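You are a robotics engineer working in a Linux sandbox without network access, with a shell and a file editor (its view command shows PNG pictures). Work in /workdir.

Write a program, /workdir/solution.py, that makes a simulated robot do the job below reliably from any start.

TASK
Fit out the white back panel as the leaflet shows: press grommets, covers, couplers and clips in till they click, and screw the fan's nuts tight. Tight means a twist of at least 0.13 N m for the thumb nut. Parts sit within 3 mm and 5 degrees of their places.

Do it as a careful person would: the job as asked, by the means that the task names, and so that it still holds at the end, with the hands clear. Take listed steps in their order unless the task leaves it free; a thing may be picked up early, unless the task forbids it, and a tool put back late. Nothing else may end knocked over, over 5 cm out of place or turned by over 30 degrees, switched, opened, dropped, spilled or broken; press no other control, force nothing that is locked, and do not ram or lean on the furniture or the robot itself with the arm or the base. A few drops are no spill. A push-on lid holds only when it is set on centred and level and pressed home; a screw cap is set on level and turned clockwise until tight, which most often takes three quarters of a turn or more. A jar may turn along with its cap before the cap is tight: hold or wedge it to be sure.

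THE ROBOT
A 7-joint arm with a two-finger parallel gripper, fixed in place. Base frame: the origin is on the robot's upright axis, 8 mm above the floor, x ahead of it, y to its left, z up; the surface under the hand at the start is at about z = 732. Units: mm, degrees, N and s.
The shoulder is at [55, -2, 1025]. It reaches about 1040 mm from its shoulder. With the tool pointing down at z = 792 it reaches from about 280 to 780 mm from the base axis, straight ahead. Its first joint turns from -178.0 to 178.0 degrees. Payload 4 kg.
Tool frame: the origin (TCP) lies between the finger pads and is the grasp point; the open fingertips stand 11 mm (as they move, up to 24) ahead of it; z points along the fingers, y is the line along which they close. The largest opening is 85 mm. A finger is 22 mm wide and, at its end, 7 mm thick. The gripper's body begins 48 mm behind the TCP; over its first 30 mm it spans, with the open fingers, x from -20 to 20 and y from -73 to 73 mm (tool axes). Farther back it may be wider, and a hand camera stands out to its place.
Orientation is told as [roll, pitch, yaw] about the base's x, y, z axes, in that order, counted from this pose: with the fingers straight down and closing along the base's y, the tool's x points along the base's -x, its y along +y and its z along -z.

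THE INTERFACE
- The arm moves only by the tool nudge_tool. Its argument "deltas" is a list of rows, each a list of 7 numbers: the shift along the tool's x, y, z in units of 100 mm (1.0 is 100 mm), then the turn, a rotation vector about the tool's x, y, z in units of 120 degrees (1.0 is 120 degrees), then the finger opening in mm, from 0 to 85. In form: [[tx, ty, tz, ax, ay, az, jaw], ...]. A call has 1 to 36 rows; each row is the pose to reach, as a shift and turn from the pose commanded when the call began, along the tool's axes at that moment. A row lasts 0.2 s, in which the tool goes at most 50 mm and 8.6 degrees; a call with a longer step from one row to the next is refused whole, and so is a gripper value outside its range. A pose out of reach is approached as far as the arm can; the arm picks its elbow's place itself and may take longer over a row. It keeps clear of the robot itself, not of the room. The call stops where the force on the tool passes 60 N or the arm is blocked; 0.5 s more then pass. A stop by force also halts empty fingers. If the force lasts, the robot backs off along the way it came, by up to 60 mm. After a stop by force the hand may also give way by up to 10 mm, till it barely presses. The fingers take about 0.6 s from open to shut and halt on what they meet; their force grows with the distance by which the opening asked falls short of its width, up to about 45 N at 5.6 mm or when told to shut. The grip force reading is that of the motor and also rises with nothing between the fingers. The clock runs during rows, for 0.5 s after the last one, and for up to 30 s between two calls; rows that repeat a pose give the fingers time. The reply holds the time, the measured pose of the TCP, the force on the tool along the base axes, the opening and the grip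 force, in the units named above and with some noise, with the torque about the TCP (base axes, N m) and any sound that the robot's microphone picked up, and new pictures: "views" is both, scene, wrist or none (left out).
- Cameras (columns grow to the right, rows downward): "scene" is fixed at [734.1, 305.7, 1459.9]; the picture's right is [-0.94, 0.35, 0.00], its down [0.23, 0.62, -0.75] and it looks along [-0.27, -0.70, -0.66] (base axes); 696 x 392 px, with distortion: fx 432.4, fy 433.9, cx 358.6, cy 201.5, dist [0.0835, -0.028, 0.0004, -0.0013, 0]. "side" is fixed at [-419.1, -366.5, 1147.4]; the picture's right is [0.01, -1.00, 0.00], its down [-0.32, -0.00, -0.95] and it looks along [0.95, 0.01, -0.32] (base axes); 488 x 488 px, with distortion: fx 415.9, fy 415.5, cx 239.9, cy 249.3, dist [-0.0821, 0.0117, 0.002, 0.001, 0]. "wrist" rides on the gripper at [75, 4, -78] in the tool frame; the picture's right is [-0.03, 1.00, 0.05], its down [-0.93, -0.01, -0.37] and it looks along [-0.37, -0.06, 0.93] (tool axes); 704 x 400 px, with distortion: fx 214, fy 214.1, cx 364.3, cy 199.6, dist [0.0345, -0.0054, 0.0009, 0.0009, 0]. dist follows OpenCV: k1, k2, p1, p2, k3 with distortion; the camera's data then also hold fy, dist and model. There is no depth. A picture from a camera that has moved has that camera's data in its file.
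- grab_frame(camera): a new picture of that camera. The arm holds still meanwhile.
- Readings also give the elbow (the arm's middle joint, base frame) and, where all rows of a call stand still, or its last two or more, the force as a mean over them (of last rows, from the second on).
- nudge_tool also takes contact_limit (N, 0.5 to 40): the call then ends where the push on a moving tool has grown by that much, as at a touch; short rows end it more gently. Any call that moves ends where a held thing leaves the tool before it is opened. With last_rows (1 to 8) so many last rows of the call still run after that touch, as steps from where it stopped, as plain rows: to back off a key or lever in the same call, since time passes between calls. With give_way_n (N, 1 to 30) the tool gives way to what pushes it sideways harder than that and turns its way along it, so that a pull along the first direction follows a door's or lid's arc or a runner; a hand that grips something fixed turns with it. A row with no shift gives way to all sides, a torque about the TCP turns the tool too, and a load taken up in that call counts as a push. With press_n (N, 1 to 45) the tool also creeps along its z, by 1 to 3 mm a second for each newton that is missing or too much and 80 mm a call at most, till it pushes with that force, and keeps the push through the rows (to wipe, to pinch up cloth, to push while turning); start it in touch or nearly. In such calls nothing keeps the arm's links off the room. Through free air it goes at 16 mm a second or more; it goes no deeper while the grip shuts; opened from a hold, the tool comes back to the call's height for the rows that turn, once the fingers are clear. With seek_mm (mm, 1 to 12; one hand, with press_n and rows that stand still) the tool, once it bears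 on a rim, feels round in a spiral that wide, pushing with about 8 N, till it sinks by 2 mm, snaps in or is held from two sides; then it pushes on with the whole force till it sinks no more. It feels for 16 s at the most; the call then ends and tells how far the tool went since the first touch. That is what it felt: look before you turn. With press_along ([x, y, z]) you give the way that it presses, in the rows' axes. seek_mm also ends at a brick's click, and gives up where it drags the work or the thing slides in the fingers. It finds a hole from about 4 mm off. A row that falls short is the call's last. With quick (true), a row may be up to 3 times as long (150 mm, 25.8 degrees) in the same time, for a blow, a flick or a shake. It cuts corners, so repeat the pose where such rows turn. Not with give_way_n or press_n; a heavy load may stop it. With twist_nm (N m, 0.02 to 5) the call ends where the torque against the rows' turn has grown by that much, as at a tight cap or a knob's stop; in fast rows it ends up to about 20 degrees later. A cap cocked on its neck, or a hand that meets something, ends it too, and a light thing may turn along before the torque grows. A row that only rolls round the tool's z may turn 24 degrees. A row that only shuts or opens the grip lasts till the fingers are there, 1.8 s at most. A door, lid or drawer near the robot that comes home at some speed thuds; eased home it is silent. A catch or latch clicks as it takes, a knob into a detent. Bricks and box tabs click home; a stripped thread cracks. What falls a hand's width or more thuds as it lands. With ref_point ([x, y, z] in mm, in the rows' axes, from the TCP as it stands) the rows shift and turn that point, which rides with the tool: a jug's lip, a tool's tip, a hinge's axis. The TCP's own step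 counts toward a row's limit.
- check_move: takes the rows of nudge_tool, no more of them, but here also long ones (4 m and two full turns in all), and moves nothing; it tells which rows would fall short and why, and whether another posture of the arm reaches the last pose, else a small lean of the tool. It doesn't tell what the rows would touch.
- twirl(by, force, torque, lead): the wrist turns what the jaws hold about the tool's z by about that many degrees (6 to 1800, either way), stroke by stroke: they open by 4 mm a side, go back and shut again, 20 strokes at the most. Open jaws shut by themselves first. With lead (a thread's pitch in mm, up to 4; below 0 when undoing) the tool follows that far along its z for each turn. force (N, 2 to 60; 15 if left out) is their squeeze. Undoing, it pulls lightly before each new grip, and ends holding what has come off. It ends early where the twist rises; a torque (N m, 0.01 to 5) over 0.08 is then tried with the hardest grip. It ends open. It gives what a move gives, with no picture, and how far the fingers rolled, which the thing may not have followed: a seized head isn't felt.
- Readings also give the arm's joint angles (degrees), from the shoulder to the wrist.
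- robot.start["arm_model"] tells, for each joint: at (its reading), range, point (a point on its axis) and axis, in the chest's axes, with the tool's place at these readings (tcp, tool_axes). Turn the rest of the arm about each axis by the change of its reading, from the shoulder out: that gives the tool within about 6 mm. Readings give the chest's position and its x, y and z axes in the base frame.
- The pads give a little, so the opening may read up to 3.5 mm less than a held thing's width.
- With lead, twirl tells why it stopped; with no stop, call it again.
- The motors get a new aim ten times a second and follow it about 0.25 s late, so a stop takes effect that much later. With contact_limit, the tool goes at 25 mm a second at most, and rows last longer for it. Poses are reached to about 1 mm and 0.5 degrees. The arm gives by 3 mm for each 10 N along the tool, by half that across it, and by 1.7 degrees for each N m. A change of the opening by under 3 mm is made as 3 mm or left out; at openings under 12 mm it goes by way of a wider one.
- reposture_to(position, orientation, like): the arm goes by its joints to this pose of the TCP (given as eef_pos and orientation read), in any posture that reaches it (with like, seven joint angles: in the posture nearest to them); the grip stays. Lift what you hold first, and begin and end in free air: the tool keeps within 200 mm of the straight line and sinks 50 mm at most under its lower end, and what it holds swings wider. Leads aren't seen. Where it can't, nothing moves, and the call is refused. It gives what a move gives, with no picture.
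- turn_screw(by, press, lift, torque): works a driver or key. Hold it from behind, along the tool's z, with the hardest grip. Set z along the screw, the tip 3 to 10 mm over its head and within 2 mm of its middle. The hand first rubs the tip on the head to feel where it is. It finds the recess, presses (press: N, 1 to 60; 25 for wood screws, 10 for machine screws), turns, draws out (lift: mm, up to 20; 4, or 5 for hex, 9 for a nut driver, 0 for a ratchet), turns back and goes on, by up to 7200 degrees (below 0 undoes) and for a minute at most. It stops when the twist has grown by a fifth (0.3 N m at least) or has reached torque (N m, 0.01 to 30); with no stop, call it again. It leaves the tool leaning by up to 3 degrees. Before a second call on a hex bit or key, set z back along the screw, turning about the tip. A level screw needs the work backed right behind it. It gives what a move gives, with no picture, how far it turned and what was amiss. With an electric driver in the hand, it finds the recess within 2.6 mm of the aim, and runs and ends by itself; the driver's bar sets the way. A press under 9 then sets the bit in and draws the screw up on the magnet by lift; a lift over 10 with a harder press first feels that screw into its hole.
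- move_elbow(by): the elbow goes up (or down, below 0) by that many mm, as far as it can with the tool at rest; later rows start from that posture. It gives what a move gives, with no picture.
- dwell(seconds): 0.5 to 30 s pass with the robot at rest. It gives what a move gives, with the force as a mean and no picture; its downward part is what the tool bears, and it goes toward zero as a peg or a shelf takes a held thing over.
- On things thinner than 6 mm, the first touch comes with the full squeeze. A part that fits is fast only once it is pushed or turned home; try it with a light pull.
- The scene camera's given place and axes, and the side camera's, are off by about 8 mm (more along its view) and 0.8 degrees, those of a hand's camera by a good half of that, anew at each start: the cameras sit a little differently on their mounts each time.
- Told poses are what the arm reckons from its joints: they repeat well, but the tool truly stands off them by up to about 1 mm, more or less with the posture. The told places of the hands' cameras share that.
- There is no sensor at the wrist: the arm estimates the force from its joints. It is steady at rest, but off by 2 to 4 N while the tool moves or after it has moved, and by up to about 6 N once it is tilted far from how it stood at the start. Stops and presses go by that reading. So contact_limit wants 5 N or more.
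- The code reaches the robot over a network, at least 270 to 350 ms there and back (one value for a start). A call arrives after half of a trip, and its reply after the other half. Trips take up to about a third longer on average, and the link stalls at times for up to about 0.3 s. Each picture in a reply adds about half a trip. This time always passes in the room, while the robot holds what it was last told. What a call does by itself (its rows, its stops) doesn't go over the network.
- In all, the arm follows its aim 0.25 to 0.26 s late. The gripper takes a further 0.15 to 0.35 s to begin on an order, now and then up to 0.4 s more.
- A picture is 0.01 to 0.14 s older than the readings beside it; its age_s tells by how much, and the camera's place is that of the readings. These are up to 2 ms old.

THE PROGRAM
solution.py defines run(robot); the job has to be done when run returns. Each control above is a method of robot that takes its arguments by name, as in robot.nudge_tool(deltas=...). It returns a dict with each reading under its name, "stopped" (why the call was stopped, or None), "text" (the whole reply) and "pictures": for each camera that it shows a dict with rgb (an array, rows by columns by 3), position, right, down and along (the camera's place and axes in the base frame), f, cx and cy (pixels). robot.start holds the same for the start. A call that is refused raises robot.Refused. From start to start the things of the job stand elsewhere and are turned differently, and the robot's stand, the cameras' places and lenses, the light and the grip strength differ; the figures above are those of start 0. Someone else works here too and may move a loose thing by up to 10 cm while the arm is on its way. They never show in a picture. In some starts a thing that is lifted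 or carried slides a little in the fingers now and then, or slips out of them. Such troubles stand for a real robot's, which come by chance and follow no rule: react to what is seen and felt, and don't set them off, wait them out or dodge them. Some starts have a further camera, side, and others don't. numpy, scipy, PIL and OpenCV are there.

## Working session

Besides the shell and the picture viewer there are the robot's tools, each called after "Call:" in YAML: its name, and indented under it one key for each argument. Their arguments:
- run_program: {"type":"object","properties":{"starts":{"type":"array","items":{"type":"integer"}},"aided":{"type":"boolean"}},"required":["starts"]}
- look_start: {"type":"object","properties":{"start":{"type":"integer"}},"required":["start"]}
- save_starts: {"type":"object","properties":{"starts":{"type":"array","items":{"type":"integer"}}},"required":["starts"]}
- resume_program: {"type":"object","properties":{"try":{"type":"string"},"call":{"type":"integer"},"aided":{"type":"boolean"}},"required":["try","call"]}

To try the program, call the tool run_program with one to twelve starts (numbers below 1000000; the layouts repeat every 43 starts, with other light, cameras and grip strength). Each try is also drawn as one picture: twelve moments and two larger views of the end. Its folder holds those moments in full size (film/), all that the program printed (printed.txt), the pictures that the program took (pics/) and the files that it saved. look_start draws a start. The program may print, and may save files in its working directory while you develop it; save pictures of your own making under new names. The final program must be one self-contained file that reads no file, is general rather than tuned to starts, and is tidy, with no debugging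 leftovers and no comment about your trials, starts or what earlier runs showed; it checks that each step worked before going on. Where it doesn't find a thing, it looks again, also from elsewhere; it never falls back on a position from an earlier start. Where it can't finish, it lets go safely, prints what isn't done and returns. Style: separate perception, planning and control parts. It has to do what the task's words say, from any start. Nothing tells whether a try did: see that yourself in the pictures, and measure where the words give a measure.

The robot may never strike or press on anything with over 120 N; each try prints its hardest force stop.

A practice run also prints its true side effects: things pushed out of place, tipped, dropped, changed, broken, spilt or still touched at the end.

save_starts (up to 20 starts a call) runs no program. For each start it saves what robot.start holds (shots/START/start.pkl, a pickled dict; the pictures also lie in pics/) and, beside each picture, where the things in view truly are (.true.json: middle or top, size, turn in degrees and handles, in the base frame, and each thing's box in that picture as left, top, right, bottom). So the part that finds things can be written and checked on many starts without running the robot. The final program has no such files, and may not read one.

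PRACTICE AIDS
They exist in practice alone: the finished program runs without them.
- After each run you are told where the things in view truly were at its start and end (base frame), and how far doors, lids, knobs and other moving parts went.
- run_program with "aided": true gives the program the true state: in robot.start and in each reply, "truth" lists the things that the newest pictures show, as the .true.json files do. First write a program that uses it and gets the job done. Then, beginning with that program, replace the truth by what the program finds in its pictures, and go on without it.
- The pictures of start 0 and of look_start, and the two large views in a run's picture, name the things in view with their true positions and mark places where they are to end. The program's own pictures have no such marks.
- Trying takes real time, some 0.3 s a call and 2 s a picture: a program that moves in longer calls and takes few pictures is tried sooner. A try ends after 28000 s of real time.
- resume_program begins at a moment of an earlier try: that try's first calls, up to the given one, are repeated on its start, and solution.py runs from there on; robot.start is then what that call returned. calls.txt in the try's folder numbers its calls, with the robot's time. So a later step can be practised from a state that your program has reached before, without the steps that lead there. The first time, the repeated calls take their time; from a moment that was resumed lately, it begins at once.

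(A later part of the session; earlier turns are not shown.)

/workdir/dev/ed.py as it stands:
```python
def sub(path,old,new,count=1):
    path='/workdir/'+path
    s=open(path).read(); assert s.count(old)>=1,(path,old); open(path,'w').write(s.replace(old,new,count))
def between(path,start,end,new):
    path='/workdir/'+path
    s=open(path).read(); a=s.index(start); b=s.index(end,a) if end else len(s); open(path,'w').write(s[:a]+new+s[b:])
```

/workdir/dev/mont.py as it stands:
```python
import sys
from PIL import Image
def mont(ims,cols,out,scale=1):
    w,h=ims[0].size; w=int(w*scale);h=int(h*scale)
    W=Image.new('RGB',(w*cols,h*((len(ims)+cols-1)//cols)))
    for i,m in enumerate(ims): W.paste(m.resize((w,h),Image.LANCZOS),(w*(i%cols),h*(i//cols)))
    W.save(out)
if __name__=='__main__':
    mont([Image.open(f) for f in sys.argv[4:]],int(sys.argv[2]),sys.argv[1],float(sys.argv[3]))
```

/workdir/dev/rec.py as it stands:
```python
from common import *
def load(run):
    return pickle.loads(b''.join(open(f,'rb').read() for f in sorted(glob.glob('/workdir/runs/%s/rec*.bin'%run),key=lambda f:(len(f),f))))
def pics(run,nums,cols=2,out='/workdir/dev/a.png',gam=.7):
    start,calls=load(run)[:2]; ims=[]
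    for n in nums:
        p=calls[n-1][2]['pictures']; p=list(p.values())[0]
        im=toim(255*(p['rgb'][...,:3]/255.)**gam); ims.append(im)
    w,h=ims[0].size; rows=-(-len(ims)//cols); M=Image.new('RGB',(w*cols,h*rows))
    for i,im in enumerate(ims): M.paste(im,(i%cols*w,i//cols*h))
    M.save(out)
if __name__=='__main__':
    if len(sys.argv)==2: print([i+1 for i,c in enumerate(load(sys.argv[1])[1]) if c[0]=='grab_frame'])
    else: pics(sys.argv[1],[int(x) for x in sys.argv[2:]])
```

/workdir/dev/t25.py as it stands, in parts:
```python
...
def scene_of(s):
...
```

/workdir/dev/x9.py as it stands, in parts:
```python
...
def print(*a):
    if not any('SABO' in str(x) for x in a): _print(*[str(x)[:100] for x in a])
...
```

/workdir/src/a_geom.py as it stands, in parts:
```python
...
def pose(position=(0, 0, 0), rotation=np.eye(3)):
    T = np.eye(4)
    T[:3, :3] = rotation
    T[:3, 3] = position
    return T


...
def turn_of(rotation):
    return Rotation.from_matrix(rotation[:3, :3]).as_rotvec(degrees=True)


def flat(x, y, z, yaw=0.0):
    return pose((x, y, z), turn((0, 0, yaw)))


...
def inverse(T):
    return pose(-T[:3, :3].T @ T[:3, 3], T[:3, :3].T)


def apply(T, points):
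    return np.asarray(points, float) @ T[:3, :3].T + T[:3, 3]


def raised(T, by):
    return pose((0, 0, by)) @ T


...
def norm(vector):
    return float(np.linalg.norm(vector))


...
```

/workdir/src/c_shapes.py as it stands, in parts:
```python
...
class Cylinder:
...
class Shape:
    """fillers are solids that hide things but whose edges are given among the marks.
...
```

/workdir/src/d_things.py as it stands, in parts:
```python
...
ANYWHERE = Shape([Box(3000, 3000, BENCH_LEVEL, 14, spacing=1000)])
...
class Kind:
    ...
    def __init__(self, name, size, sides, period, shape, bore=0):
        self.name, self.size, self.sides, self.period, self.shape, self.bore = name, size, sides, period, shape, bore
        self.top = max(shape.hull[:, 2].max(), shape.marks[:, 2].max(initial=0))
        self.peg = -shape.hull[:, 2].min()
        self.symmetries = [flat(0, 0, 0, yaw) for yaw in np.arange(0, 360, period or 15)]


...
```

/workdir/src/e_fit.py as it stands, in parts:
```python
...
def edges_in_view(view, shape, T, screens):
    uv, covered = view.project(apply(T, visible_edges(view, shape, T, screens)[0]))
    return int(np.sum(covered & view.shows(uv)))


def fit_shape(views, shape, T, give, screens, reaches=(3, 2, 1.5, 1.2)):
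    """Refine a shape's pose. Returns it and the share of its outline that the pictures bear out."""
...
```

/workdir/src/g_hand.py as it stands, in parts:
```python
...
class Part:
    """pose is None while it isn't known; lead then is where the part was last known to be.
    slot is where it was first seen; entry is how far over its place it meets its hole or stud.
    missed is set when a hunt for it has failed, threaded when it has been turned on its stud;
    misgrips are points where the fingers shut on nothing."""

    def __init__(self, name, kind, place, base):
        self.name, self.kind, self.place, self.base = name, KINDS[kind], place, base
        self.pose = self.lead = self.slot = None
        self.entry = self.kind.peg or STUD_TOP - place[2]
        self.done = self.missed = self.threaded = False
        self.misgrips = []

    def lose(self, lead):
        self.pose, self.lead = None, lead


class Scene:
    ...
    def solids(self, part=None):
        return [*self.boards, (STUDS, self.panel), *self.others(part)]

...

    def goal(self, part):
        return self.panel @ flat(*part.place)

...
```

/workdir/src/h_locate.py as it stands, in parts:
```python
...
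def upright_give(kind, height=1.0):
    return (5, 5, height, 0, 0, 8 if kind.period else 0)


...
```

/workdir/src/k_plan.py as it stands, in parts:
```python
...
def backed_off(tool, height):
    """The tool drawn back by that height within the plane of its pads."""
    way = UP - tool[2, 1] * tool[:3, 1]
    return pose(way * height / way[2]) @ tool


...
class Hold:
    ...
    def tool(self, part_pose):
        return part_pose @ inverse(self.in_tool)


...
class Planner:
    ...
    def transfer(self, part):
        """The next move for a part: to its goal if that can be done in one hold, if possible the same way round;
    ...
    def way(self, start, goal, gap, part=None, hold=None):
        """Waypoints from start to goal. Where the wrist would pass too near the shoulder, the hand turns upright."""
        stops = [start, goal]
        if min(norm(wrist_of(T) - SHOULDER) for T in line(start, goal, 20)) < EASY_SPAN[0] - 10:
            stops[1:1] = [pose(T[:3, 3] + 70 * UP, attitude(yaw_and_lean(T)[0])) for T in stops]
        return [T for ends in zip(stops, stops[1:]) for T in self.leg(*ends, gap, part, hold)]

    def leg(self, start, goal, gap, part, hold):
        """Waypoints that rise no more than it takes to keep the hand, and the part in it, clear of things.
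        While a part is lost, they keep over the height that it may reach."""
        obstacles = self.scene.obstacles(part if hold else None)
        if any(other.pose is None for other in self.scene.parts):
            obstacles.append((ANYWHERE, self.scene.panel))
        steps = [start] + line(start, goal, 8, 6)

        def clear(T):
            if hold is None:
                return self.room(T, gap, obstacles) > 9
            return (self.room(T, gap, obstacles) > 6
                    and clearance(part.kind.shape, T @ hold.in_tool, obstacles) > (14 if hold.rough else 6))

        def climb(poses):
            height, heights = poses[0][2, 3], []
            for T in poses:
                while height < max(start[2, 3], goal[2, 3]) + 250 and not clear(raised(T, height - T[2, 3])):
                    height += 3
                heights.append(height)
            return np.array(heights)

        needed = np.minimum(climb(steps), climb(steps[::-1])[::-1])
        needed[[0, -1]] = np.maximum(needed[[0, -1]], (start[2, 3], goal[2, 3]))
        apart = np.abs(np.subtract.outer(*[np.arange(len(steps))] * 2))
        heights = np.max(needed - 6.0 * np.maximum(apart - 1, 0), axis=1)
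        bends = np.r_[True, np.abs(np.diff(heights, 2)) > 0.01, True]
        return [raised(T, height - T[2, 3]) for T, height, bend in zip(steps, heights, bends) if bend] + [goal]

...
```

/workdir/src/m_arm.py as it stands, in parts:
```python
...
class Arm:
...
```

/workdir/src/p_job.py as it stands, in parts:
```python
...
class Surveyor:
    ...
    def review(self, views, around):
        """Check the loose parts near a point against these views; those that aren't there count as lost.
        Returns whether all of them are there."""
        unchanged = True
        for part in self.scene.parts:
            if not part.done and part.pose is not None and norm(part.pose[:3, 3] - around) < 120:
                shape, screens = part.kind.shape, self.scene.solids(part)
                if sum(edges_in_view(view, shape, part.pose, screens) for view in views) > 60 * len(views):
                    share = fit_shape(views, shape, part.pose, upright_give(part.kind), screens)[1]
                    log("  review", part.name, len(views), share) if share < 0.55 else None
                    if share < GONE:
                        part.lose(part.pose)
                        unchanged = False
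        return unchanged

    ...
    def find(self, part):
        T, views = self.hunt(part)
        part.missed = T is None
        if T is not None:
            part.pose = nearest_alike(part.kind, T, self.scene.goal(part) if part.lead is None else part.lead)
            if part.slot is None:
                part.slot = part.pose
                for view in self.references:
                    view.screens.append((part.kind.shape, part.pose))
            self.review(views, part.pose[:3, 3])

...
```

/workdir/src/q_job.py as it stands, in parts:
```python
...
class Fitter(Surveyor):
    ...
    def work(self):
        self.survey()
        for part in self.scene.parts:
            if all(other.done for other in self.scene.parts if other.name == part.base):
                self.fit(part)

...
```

View /workdir/dev/b.png

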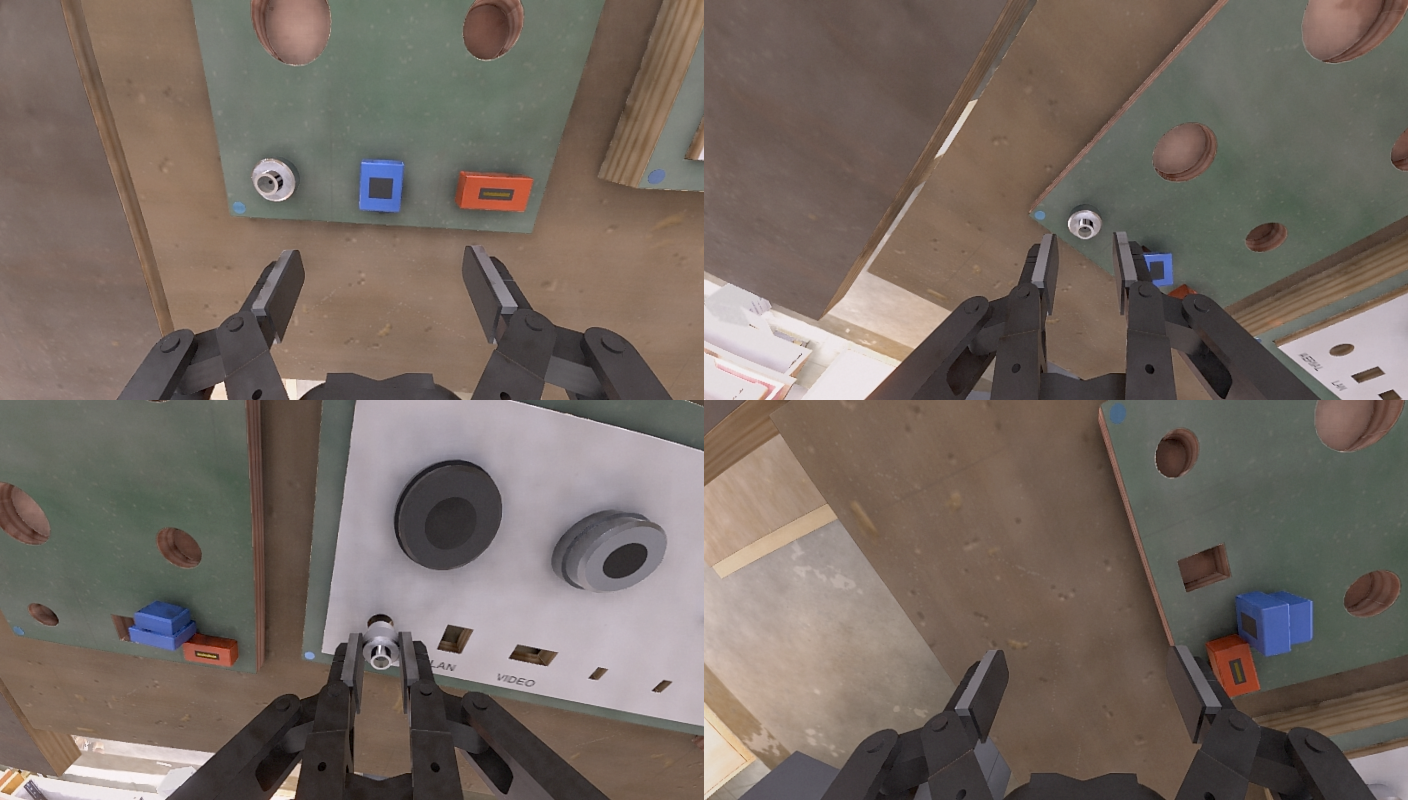

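View /workdir/dev/a.png

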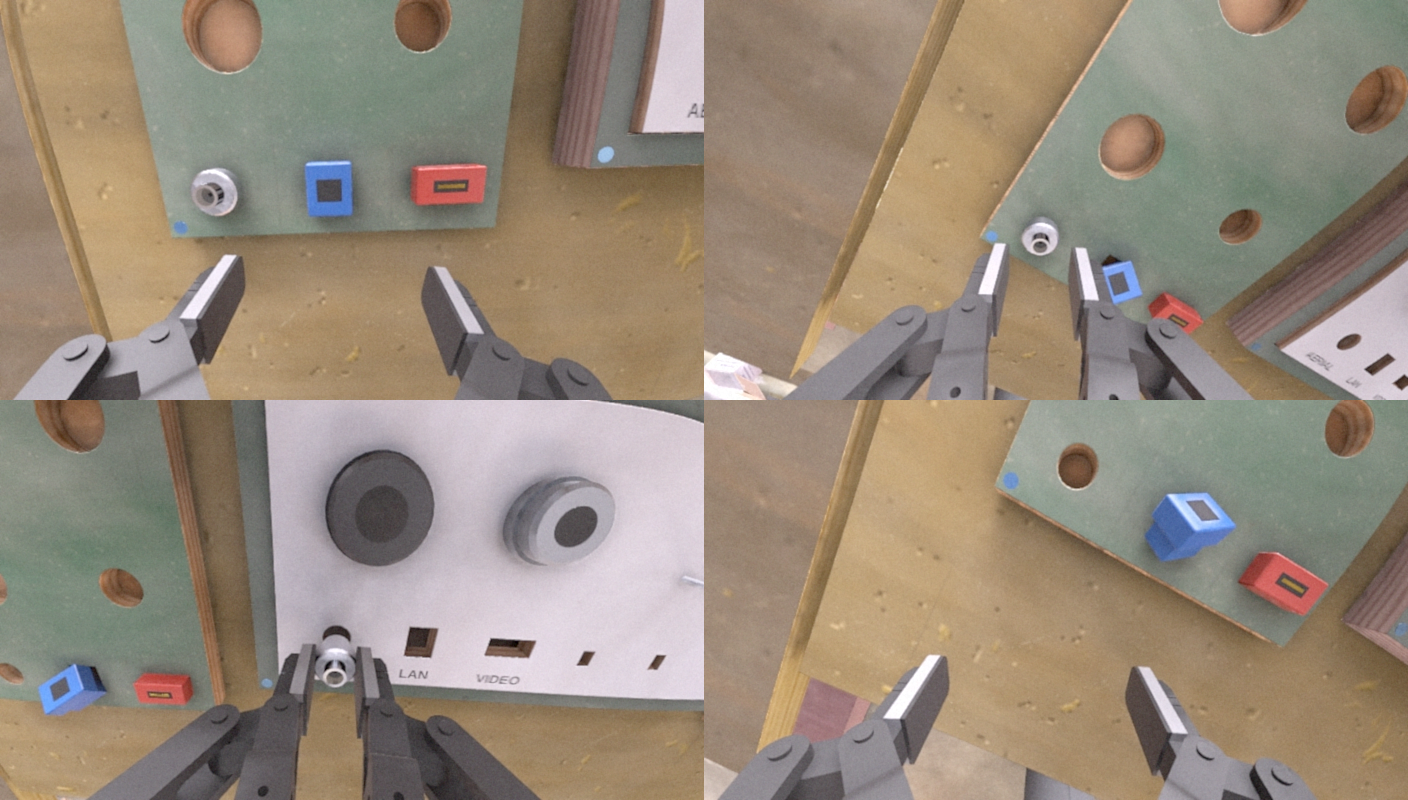

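```bash
cd /workdir/dev; cat common.py t31.py; cat ../src/c_shapes.py
```

```text
import sys,pickle,glob,json,os
sys.path.insert(0,'/workdir/dev')
for _f in sorted(glob.glob('/workdir/src/[a-y]_*.py')):
    exec(compile(open(_f).read(),_f,'exec'))
from PIL import Image
from mont import mont
np.set_printoptions(suppress=True,precision=2,linewidth=170)
def toim(a): return Image.fromarray(np.clip(a,0,255).astype(np.uint8))
def overlay(view,items,S=3,crop=None,gam=.7):
    im=cv2.resize(np.clip(255*(np.clip(view.rgb,0,255)/255)**gam,0,255).astype(np.uint8),None,fx=S,fy=S,interpolation=cv2.INTER_CUBIC)
    for pts,col in items:
        uv,ok=view.project(pts)
        for u,v in (uv[ok]+.5)*S-.5: 
            if abs(u)<1e4 and abs(v)<1e4: cv2.circle(im,(int(round(u)),int(round(v))),1 if S>3 else 0,col,-1)
    if crop is not None:
        c=(view.project(np.array([crop[0]]))[0][0]*S).astype(int);h=int(crop[1]*S)
        return Image.fromarray(im).crop((c[0]-h,c[1]-h,c[0]+h,c[1]+h))
    return Image.fromarray(im)
def edges_of(view,shape,T,floor=-1e9,screens=()):
    return apply(T,visible_edges(view,shape,T,floor,list(screens))[0])
def log(*a): pass
def keep(*a,**k): pass
def local(*a): return [0]*5
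# survey replay: true shares and best false shares per kind
from t27 import *
class Stop(Exception): pass
class Play:
    Refused=Stop
    def __init__(s,st,calls): s.start=st; s.calls=calls; s.i=0
    def __getattr__(s,name):
        def call(**k):
            c=s.calls[s.i]; s.i+=1; assert c[0]==name,(s.i,c[0],name); return c[2]
        return call
def log(*a): pass
def surveyed(run):
    f='/workdir/hunts/%s.survey'%run
    if not os.path.exists(f):
        st,calls,_=load(run); pickle.dump((st,calls[:30]),open(f,'wb'))
    F=Fitter(Arm(Play(*pickle.load(open(f,'rb'))))); F.survey(); return F
if __name__=='__main__':
  for run in sys.argv[1:]:
    F=surveyed(run); S=F.scene; tv=[F.references[-4:-2],F.references[-2:]]
    for v in F.references: v.screens=v.screens[:2]
    true={}
    for p in S.parts:
        if p.pose is not None:
            i=int(loc(S,p.pose)[0]<0); true.setdefault(p.kind.name,[]).append(fit_shape(tv[i],p.kind.shape,p.pose,upright_give(p.kind),S.solids(p))[1])
    false={}
    for kind in KINDS.values():
        b=(0,None)
        for tray,views in zip(S.trays,tv):
            for view in views:
                for g in propose(view,kind,tray,np.array(TRAY_SIZE)/2,S.others(),6):
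                    T,s=fit_shape(views,kind.shape,g,upright_give(kind),S.solids())
                    if abs(T[2,3]-tray[2,3])<1.8 and clearance(kind.shape,T,S.others())>1 and s>b[0]: b=(s,loc(S,T)[:2])
        false[kind.name]=b
    print(run,[p.name for p in S.parts if p.pose is None],' '.join('%s %.2f/%.2f'%(k[0]+k.split()[-1][:3],min(true.get(k,[0])),false[k][0]) for k in KINDS),[(k,v[1]) for k,v in false.items() if v[0]>.42],flush=True)

# ======================================================================================
# Perception 2: shapes, made of upright cylinders and boxes with marks on their faces
# ======================================================================================

SPACING = 1.2


def segment(start, end, spacing=SPACING):
    """Samples of a straight edge, as rows of point and direction."""
    start, end = np.asarray(start, float), np.asarray(end, float)
    length = norm(end - start)
    inset = min(0.9, 0.4 * length) / length
    along = np.linspace(inset, 1 - inset, max(2, int(length / spacing)))[:, None]
    return np.hstack([start + along * (end - start), np.tile((end - start) / length, (len(along), 1))])


def ring(diameter, z, at=(0, 0), spacing=SPACING):
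    a = np.linspace(0, 2 * np.pi, max(16, int(np.pi * diameter / spacing)), endpoint=False)
    r = diameter / 2
    return np.column_stack([at[0] + r * np.cos(a), at[1] + r * np.sin(a), np.full(len(a), z),
                            -np.sin(a), np.cos(a), np.zeros(len(a))])


def corners(width, depth, z, at=(0, 0)):
    return np.array([[at[0] + i * width / 2, at[1] + j * depth / 2, z]
                     for i, j in ((-1, -1), (1, -1), (1, 1), (-1, 1))])


def oblong(width, depth, z, at=(0, 0), spacing=SPACING):
    c = corners(width, depth, z, at)
    return np.vstack([segment(c[i], c[(i + 1) % 4], spacing) for i in range(4)])


def slab_span(origins, steps, low, high):
    steps = np.where(np.abs(steps) < 1e-9, 1e-9, steps)
    a, b = (low - origins) / steps, (high - origins) / steps
    return np.minimum(a, b), np.maximum(a, b)


def outside(excess):
    """Signed distance from how far points lie beyond a solid along each of its measures."""
    return np.linalg.norm(np.maximum(excess, 0), axis=1) + np.minimum(excess.max(1), 0)


class Box:
    def __init__(self, width, depth, low, high, at=(0, 0), spacing=SPACING):
        self.low = np.array([at[0] - width / 2, at[1] - depth / 2, low], float)
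        self.high = np.array([at[0] + width / 2, at[1] + depth / 2, high], float)
        bottom, top = corners(width, depth, low, at), corners(width, depth, high, at)
        self.hull = np.vstack([bottom, top])
        self.rims = np.vstack([oblong(width, depth, low, at, spacing), oblong(width, depth, high, at, spacing)]
                              + [segment(a, b, spacing) for a, b in zip(bottom, top)])

    def edges(self, eye):
        return self.rims

    def span(self, origins, steps, halo):
        enter, leave = slab_span(origins, steps, self.low - halo, self.high + halo)
        return enter.max(1), leave.min(1)

    def distance(self, points):
        return outside(np.maximum(self.low - points, points - self.high))


class Cylinder:
    def __init__(self, diameter, low, high, at=(0, 0), spacing=SPACING):
        self.radius, self.low, self.high, self.at = diameter / 2, low, high, np.array(at, float)
        self.rims = np.vstack([ring(diameter, z, at, spacing) for z in (low, high)])
        self.hull = np.vstack([ring(diameter, z, at, 5)[:, :3] for z in (low, high)])

    def edges(self, eye):
        toward = eye[:2] - self.at
        if norm(toward) <= self.radius:
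            return self.rims
        middle, half = np.arctan2(toward[1], toward[0]), np.arccos(self.radius / norm(toward))
        feet = [self.at + self.radius * np.array([np.cos(a), np.sin(a)]) for a in (middle - half, middle + half)]
        return np.vstack([self.rims] + [segment((*foot, self.low), (*foot, self.high)) for foot in feet])

    def span(self, origins, steps, halo):
        enter, leave = slab_span(origins[:, 2], steps[:, 2], self.low - halo, self.high + halo)
        o, d = origins[:, :2] - self.at, steps[:, :2]
        a, b = (d * d).sum(1) + 1e-9, (o * d).sum(1)
        root = np.sqrt(np.maximum(b * b - a * ((o * o).sum(1) - (self.radius + halo) ** 2), 0))
        return np.maximum(enter, (-b - root) / a), np.minimum(leave, (-b + root) / a)

    def distance(self, points):
        radial = np.hypot(*(points[:, :2] - self.at).T) - self.radius
        return outside(np.column_stack([radial, np.maximum(self.low - points[:, 2], points[:, 2] - self.high)]))


def extruded(profile, width):
    """Edges of an outline in y and z that is drawn out along x."""
    ends = [[(x, y, z) for y, z in profile] for x in (-width / 2, width / 2)]
    return np.vstack([segment(end[i - 1], end[i]) for end in ends for i in range(len(end))]
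                     + [segment(a, b) for a, b in zip(*ends)])


class Shape:
    """fillers are solids that hide things but whose edges are given among the marks.
    halo: how far beyond its faces the shape is taken to hide other things."""

    def __init__(self, solids, marks=(), fillers=(), halo=0.6):
        self.edged, self.solids, self.halo = solids, [*solids, *fillers], halo
        self.marks = np.vstack(list(marks) + [np.zeros((0, 6))])
        self.hull = np.vstack([solid.hull for solid in self.solids])
        self.skin = np.vstack([self.hull] + [solid.rims[::2, :3] for solid in self.solids])
        self.middle = (self.hull.min(0) + self.hull.max(0)) / 2
        self.radius = np.linalg.norm(self.hull - self.middle, axis=1).max()

    def distance(self, T, points):
        local = apply(inverse(T), points)
        return np.min([solid.distance(local) for solid in self.solids], axis=0)

    def entry(self, T, starts, ends, halo):
        """How far along each stretch it first meets this shape, standing at T; inf if not at all."""
        back = inverse(T)
        origins = apply(back, starts)
        steps = apply(back, ends) - origins
        spans = [solid.span(origins, steps, halo) for solid in self.solids]
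        return np.min([np.where(np.maximum(a, 0) < np.minimum(b, 1), a, np.inf) for a, b in spans], axis=0)

    def edges(self, T, eye):
        """The edges that face the eye, as points and directions in the shape's frame."""
        local = apply(inverse(T), eye)
        samples = np.vstack([self.marks] + [solid.edges(local) for solid in self.edged])
        samples = samples[np.isinf(self.entry(T, apply(T, samples[:, :3]), eye, -0.05))]
        return samples[:, :3], samples[:, 3:]


def hidden(points, eye, screens, halo=0.0):
    """Which points the screens (shape, pose) hide from the eye."""
    mask = np.zeros(len(points), bool)
    rays = (points - eye) / np.linalg.norm(points - eye, axis=1, keepdims=True)
    for shape, T in screens:
        offset = apply(T, shape.middle) - eye
        near = offset @ offset - (rays @ offset) ** 2 < (shape.radius + halo + 2) ** 2
        if near.any():
            mask[near] |= np.isfinite(shape.entry(T, points[near], eye, shape.halo + halo))
    return mask


def clearance(shape, T, obstacles, enough=15.0):
    """The least distance from a shape at T to the obstacles (shape, pose), counted up to enough."""
    least = enough
    skin, middle = apply(T, shape.skin), apply(T, shape.middle)[None]
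    for other, place in obstacles:
        if least > -1 and other.distance(place, middle)[0] < shape.radius + least:
            least = min(least, other.distance(place, skin).min(), shape.distance(T, apply(place, other.hull)).min())
    return float(least)
```

```bash
cd /workdir/dev; export OMP_NUM_THREADS=1; cat > t37.py <<'E'
# full replay of a run (code must be unchanged in its motions); keeps every review case in hunts/RUN.reviews
from rec import *
import common
class Stop(Exception): pass
class Play:
    Refused=Stop
    def __init__(s,st,calls): s.start=st; s.calls=calls; s.i=0
    def __getattr__(s,name):
        def call(**k):
            c=s.calls[s.i]; s.i+=1; assert c[0]==name,(s.i,c[0],name); return c[2]
        return call
for run in sys.argv[1:]:
    st,calls,_=load(run); P=Play(st,calls); F=Fitter(Arm(P)); out=[]
    rev=F.review
    def review(views,around):
        for p in F.scene.parts:
            if not p.done and p.pose is not None and norm(p.pose[:3,3]-around)<120:
                sh,sc=p.kind.shape,F.scene.solids(p)
                n=sum(edges_in_view(v,sh,p.pose,sc) for v in views)/len(views)
                T,s=fit_shape(views,sh,p.pose,upright_give(p.kind),sc)
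                out.append((run,P.i,p.name,len(views),round(norm(p.pose[:3,3]-around)),n,s,norm(T[:3,3]-p.pose[:3,3]),norm(turn_of(inverse(T)@p.pose))))
        return rev(views,around)
    F.review=review
    try: F.work()
    except AssertionError as e: print(run,'diverged',e)
    pickle.dump(out,open('/workdir/hunts/%s.reviews'%run,'wb'))
E
R=$(cd ../runs; ls -d 020_*); A=$(echo $R | cut -d' ' -f1-6); B=$(echo $R | cut -d' ' -f7-12); (timeout 570 python3 t37.py $A & timeout 570 python3 t37.py $B; wait)
python3 - <<'E'
import pickle,glob,numpy as np
R=[r for f in glob.glob('/workdir/hunts/020*.reviews') for r in pickle.load(open(f,'rb'))]
print(len(R))
for nv in (1,2):
  for lo,hi in ((0,20),(20,40),(40,60),(60,100),(100,9999)):
    a=np.array([r[6:] for r in R if min(r[3],2)==nv and lo<=r[5]<hi])
    if len(a): print(nv,lo,hi,len(a),np.percentile(a[:,0],[1,5,50]).round(2),np.percentile(a[:,1],[50,95,99]).round(1),np.percentile(a[:,2],[50,95,99]).round(1))
for r in R:
    if r[5]>=20 and (r[6]<.52 or r[7]>2.5 or r[8]>3.5): print(r[:6],np.round(r[6:],2))
print([r for r in R if r[2]=='network coupler' and (r[0][-3:],r[1]) in (('452',130),('456',141),('456',139),('468',143))])
E
```

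```text
nut 1: stopped in row 9: the held thing left the tool; the commanded pose is now the measured one
network coupler: stopped in row 6: the held thing left the tool; the commanded pose is now the measured one
969
1 0 20 29 [0. 0. 0.] [0. 0. 0.] [0. 0. 0.]
1 20 40 32 [0.   0.   0.89] [0.6 1.4 1.8] [0.  2.2 3.6]
1 40 60 17 [0.7  0.73 0.95] [0.4 1.  1.5] [0.  0.9 1. ]
1 60 100 132 [0.6  0.82 0.92] [0.5 1.3 1.8] [0.  0.4 1.3]
1 100 9999 283 [0.71 0.75 0.88] [0.5 1.3 1.8] [0.1 0.9 2.1]
2 0 20 12 [0. 0. 0.] [0.  0.1 0.1] [0. 0. 0.]
2 20 40 9 [0.61 0.67 0.89] [0.5 0.8 0.8] [0.  0.7 0.9]
2 40 60 11 [0.87 0.88 0.95] [0.5 0.8 0.9] [0. 0. 0.]
2 60 100 98 [0.57 0.74 0.92] [0.3 0.9 1.3] [0.  0.  0.8]
2 100 9999 346 [0.65 0.72 0.84] [0.2 0.9 1.2] [0.  0.9 1.2]
('020_start456', 141, 'network coupler', 1, 55, 38.0) [0.21 1.37 2.27]
('020_start470', 83, 'aerial coupler', 1, 71, 21.0) [0.   0.83 0.  ]
('020_start470', 134, 'video coupler', 1, 111, 24.0) [0.   0.54 1.76]
('020_start469', 134, 'video coupler', 1, 112, 29.0) [0.   1.34 0.64]
('020_start469', 293, 'nut 2', 2, 67, 99.0) [0.04 0.71 0.  ]
('020_start452', 130, 'network coupler', 1, 55, 26.0) [0.58 0.39 4.13]
('020_start452', 366, 'nut 2', 1, 79, 20.0) [0.   0.49 0.  ]
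('020_start468', 143, 'network coupler', 1, 55, 76.0) [0.48 1.43 5.93]
[('020_start456', 139, 'network coupler', 2, 55, 131.5, 0.8830188512802124, 0.7150858327774865, 0.23367409847651374), ('020_start456', 141, 'network coupler', 1, 55, 38.0, 0.21160569787025452, 1.3737617251655219, 2.272589391213115), ('020_start452', 130, 'network coupler', 1, 55, 26.0, 0.5815106630325317, 0.3893418753481799, 4.129763187233823), ('020_start468', 143, 'network coupler', 1, 55, 76.0, 0.4761039614677429, 1.4289333975535474, 5.934093729472664)]
```

```bash
cd /workdir/dev && python3 - <<'E'
from ed import *
sub('src/g_hand.py','''    def goal(self, part):''','''    def leeway(self, part=None):
        """The zones that the other loose parts may take up unseen: near where they were, standing out of
        their slots, or anywhere if they are lost."""
        loose = [other for other in self.parts if other is not part and not other.done]
        return [(ANYWHERE, self.panel) if other.pose is None
                else (other.kind.zone, flat(*other.pose[:2, 3], self.trays[0][2, 3])) for other in loose]

    def goal(self, part):''')
sub('src/d_things.py','''        self.symmetries =''','''        self.zone = Shape([Cylinder(220, -100, self.peg + self.top - 2, spacing=1000)])
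        self.symmetries =''')
sub('src/k_plan.py','''        """Waypoints that rise no more than it takes to keep the hand, and the part in it, clear of things.
        While a part is lost, they keep over the height that it may reach."""
        obstacles = self.scene.obstacles(part if hold else None)
        if any(other.pose is None for other in self.scene.parts):
            obstacles.append((ANYWHERE, self.scene.panel))
''','''        """Waypoints that rise no more than it takes to keep the hand, and the part in it, clear of things."""
        obstacles = self.scene.obstacles(part) + self.scene.leeway(part)
''')
sub('src/g_hand.py','''    missed is set when a hunt for it has failed, threaded when it has been turned on its stud;
    misgrips are points where the fingers shut on nothing."""''','''    missed is set when a hunt for it has failed, steady when a hunt found that it hadn't moved after all,
    threaded when it has been turned on its stud; misgrips are points where the fingers shut on nothing."""''')
sub('src/g_hand.py','self.done = self.missed = self.threaded','self.done = self.missed = self.steady = self.threaded')
sub('src/p_job.py','''            if not part.done and part.pose is not None and norm(part.pose[:3, 3] - around) < 120:''','''            if not (part.done or part.steady or part.pose is None) and norm(part.pose[:3, 3] - around) < 120:''')
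sub('src/p_job.py','> 60 * len(views)','> 35 * len(views)')
sub('src/p_job.py','''            if part.slot is None:
                part.slot = part.pose
''','''            part.steady = part.lead is not None and norm((part.pose - part.lead)[:3, 3]) < 3
            if part.slot is None:
                part.slot = part.pose
''')
E
grep -n "travel(\|approach(" ../src/*.py
cat > t38.py <<'E'
from t25 import *
for s in (22,9):
    S,P=scene_of(s); t=time.time()
    for p in S.parts:
        m=P.transfer(p); h=m.hold
        a=backed_off(h.tool(p.pose),p.kind.peg+3); b=raised(h.tool(m.put),p.entry+8)
        t=time.time(); W=P.way(a,b,h.width,p,h)
        print(p.name,'%.1fs'%(time.time()-t),[tuple(int(x) for x in apply(inverse(S.panel)@T@h.in_tool,(0,0,-p.kind.peg))[[0,2]]) for T in W])
        p.pose=m.put; p.done=True
    break
E
python3 t38.py
```

```text
../src/p_job.py:88:    def approach(self, goal, part=None, hold=None):
../src/p_job.py:96:    def travel(self, goal, part=None, hold=None):
../src/p_job.py:97:        if not self.approach(goal, part, hold):
../src/p_job.py:109:                self.approach(tool)
../src/q_job.py:31:        self.travel(backed_off(hold.tool(at), above + 10))
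../src/q_job.py:76:            self.travel(raised(self.hold.tool(put), 22 if self.hold.rough else 10), part, self.hold)
../src/q_job.py:89:            self.travel(raised(self.hold.tool(put), part.entry + 8), part, self.hold)
../src/q_job.py:154:        self.travel(raised(tool, 14))
large grommet 0.3s [(-327, 11), (-107, 11), (-100, 7), (-100, 7)]
small grommet 0.3s [(-241, 11), (-149, 11), (-142, 14), (-58, 14), (-50, 13), (-42, 7), (-20, 7), (-20, 7)]
large cover 0.3s [(-328, 20), (-244, 20), (-236, 18), (-229, 15), (-100, 15), (-100, 15)]
small cover 0.3s [(-242, 21), (-134, 21), (-127, 25), (-65, 25), (-58, 22), (-50, 16), (-20, 16), (-20, 16)]
aerial coupler 0.2s [(-340, 14), (-115, 14), (-115, 7)]
network coupler 0.2s [(-285, 15), (-148, 15), (-140, 17), (-133, 23), (-95, 23), (-80, 11), (-72, 8), (-65, 8), (-65, 8)]
video coupler 0.2s [(-228, -2), (-197, -2), (-166, 9), (-120, 9), (-97, 18), (-35, 18), (-27, 12), (-19, 8), (-12, 8), (-12, 8)]
clip 1 0.2s [(229, 20), (162, 20), (147, 8), (34, 8), (34, 8)]
clip 2 0.2s [(284, 20), (223, 20), (216, 17), (208, 11), (201, 8), (80, 8), (80, 8)]
clip 3 0.2s [(339, 6), (163, 6), (155, 8), (125, 8), (125, 8)]
fan 0.2s [(260, 6), (187, 6), (179, 9), (143, 39), (136, 42), (85, 42), (85, 42)]
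guard 0.2s [(339, 5), (185, 5), (138, 41), (85, 41), (85, 41)]
nut 1 0.2s [(239, 5), (163, 5), (156, 8), (133, 26), (118, 32), (95, 32), (87, 35), (80, 41), (65, 41), (65, 41)]
nut 2 0.2s [(319, -3), (186, -3), (178, 2), (171, 2), (134, 32), (127, 35), (119, 41), (105, 41), (105, 41)]
```

```bash
cd /workdir; cat dev/build.sh; wc -l src/*.py
```

```text
#!/bin/bash
# usage: build.sh experiment.py  -> library + experiment ; build.sh -> final (dev log calls stripped)
cd /workdir
if [ -n "$1" ]; then cat src/[a-y]_*.py "$@" > solution.py; else python3 dev/strip.py; fi
python3 -m py_compile solution.py
   71 src/a_geom.py
   73 src/b_view.py
  150 src/c_shapes.py
   90 src/d_things.py
  150 src/e_fit.py
   95 src/f_panel.py
  107 src/g_hand.py
   85 src/h_locate.py
  201 src/i_search.py
  334 src/k_plan.py
  124 src/m_arm.py
  187 src/p_job.py
  280 src/q_job.py
   12 src/z_run.py
 1959 total
```

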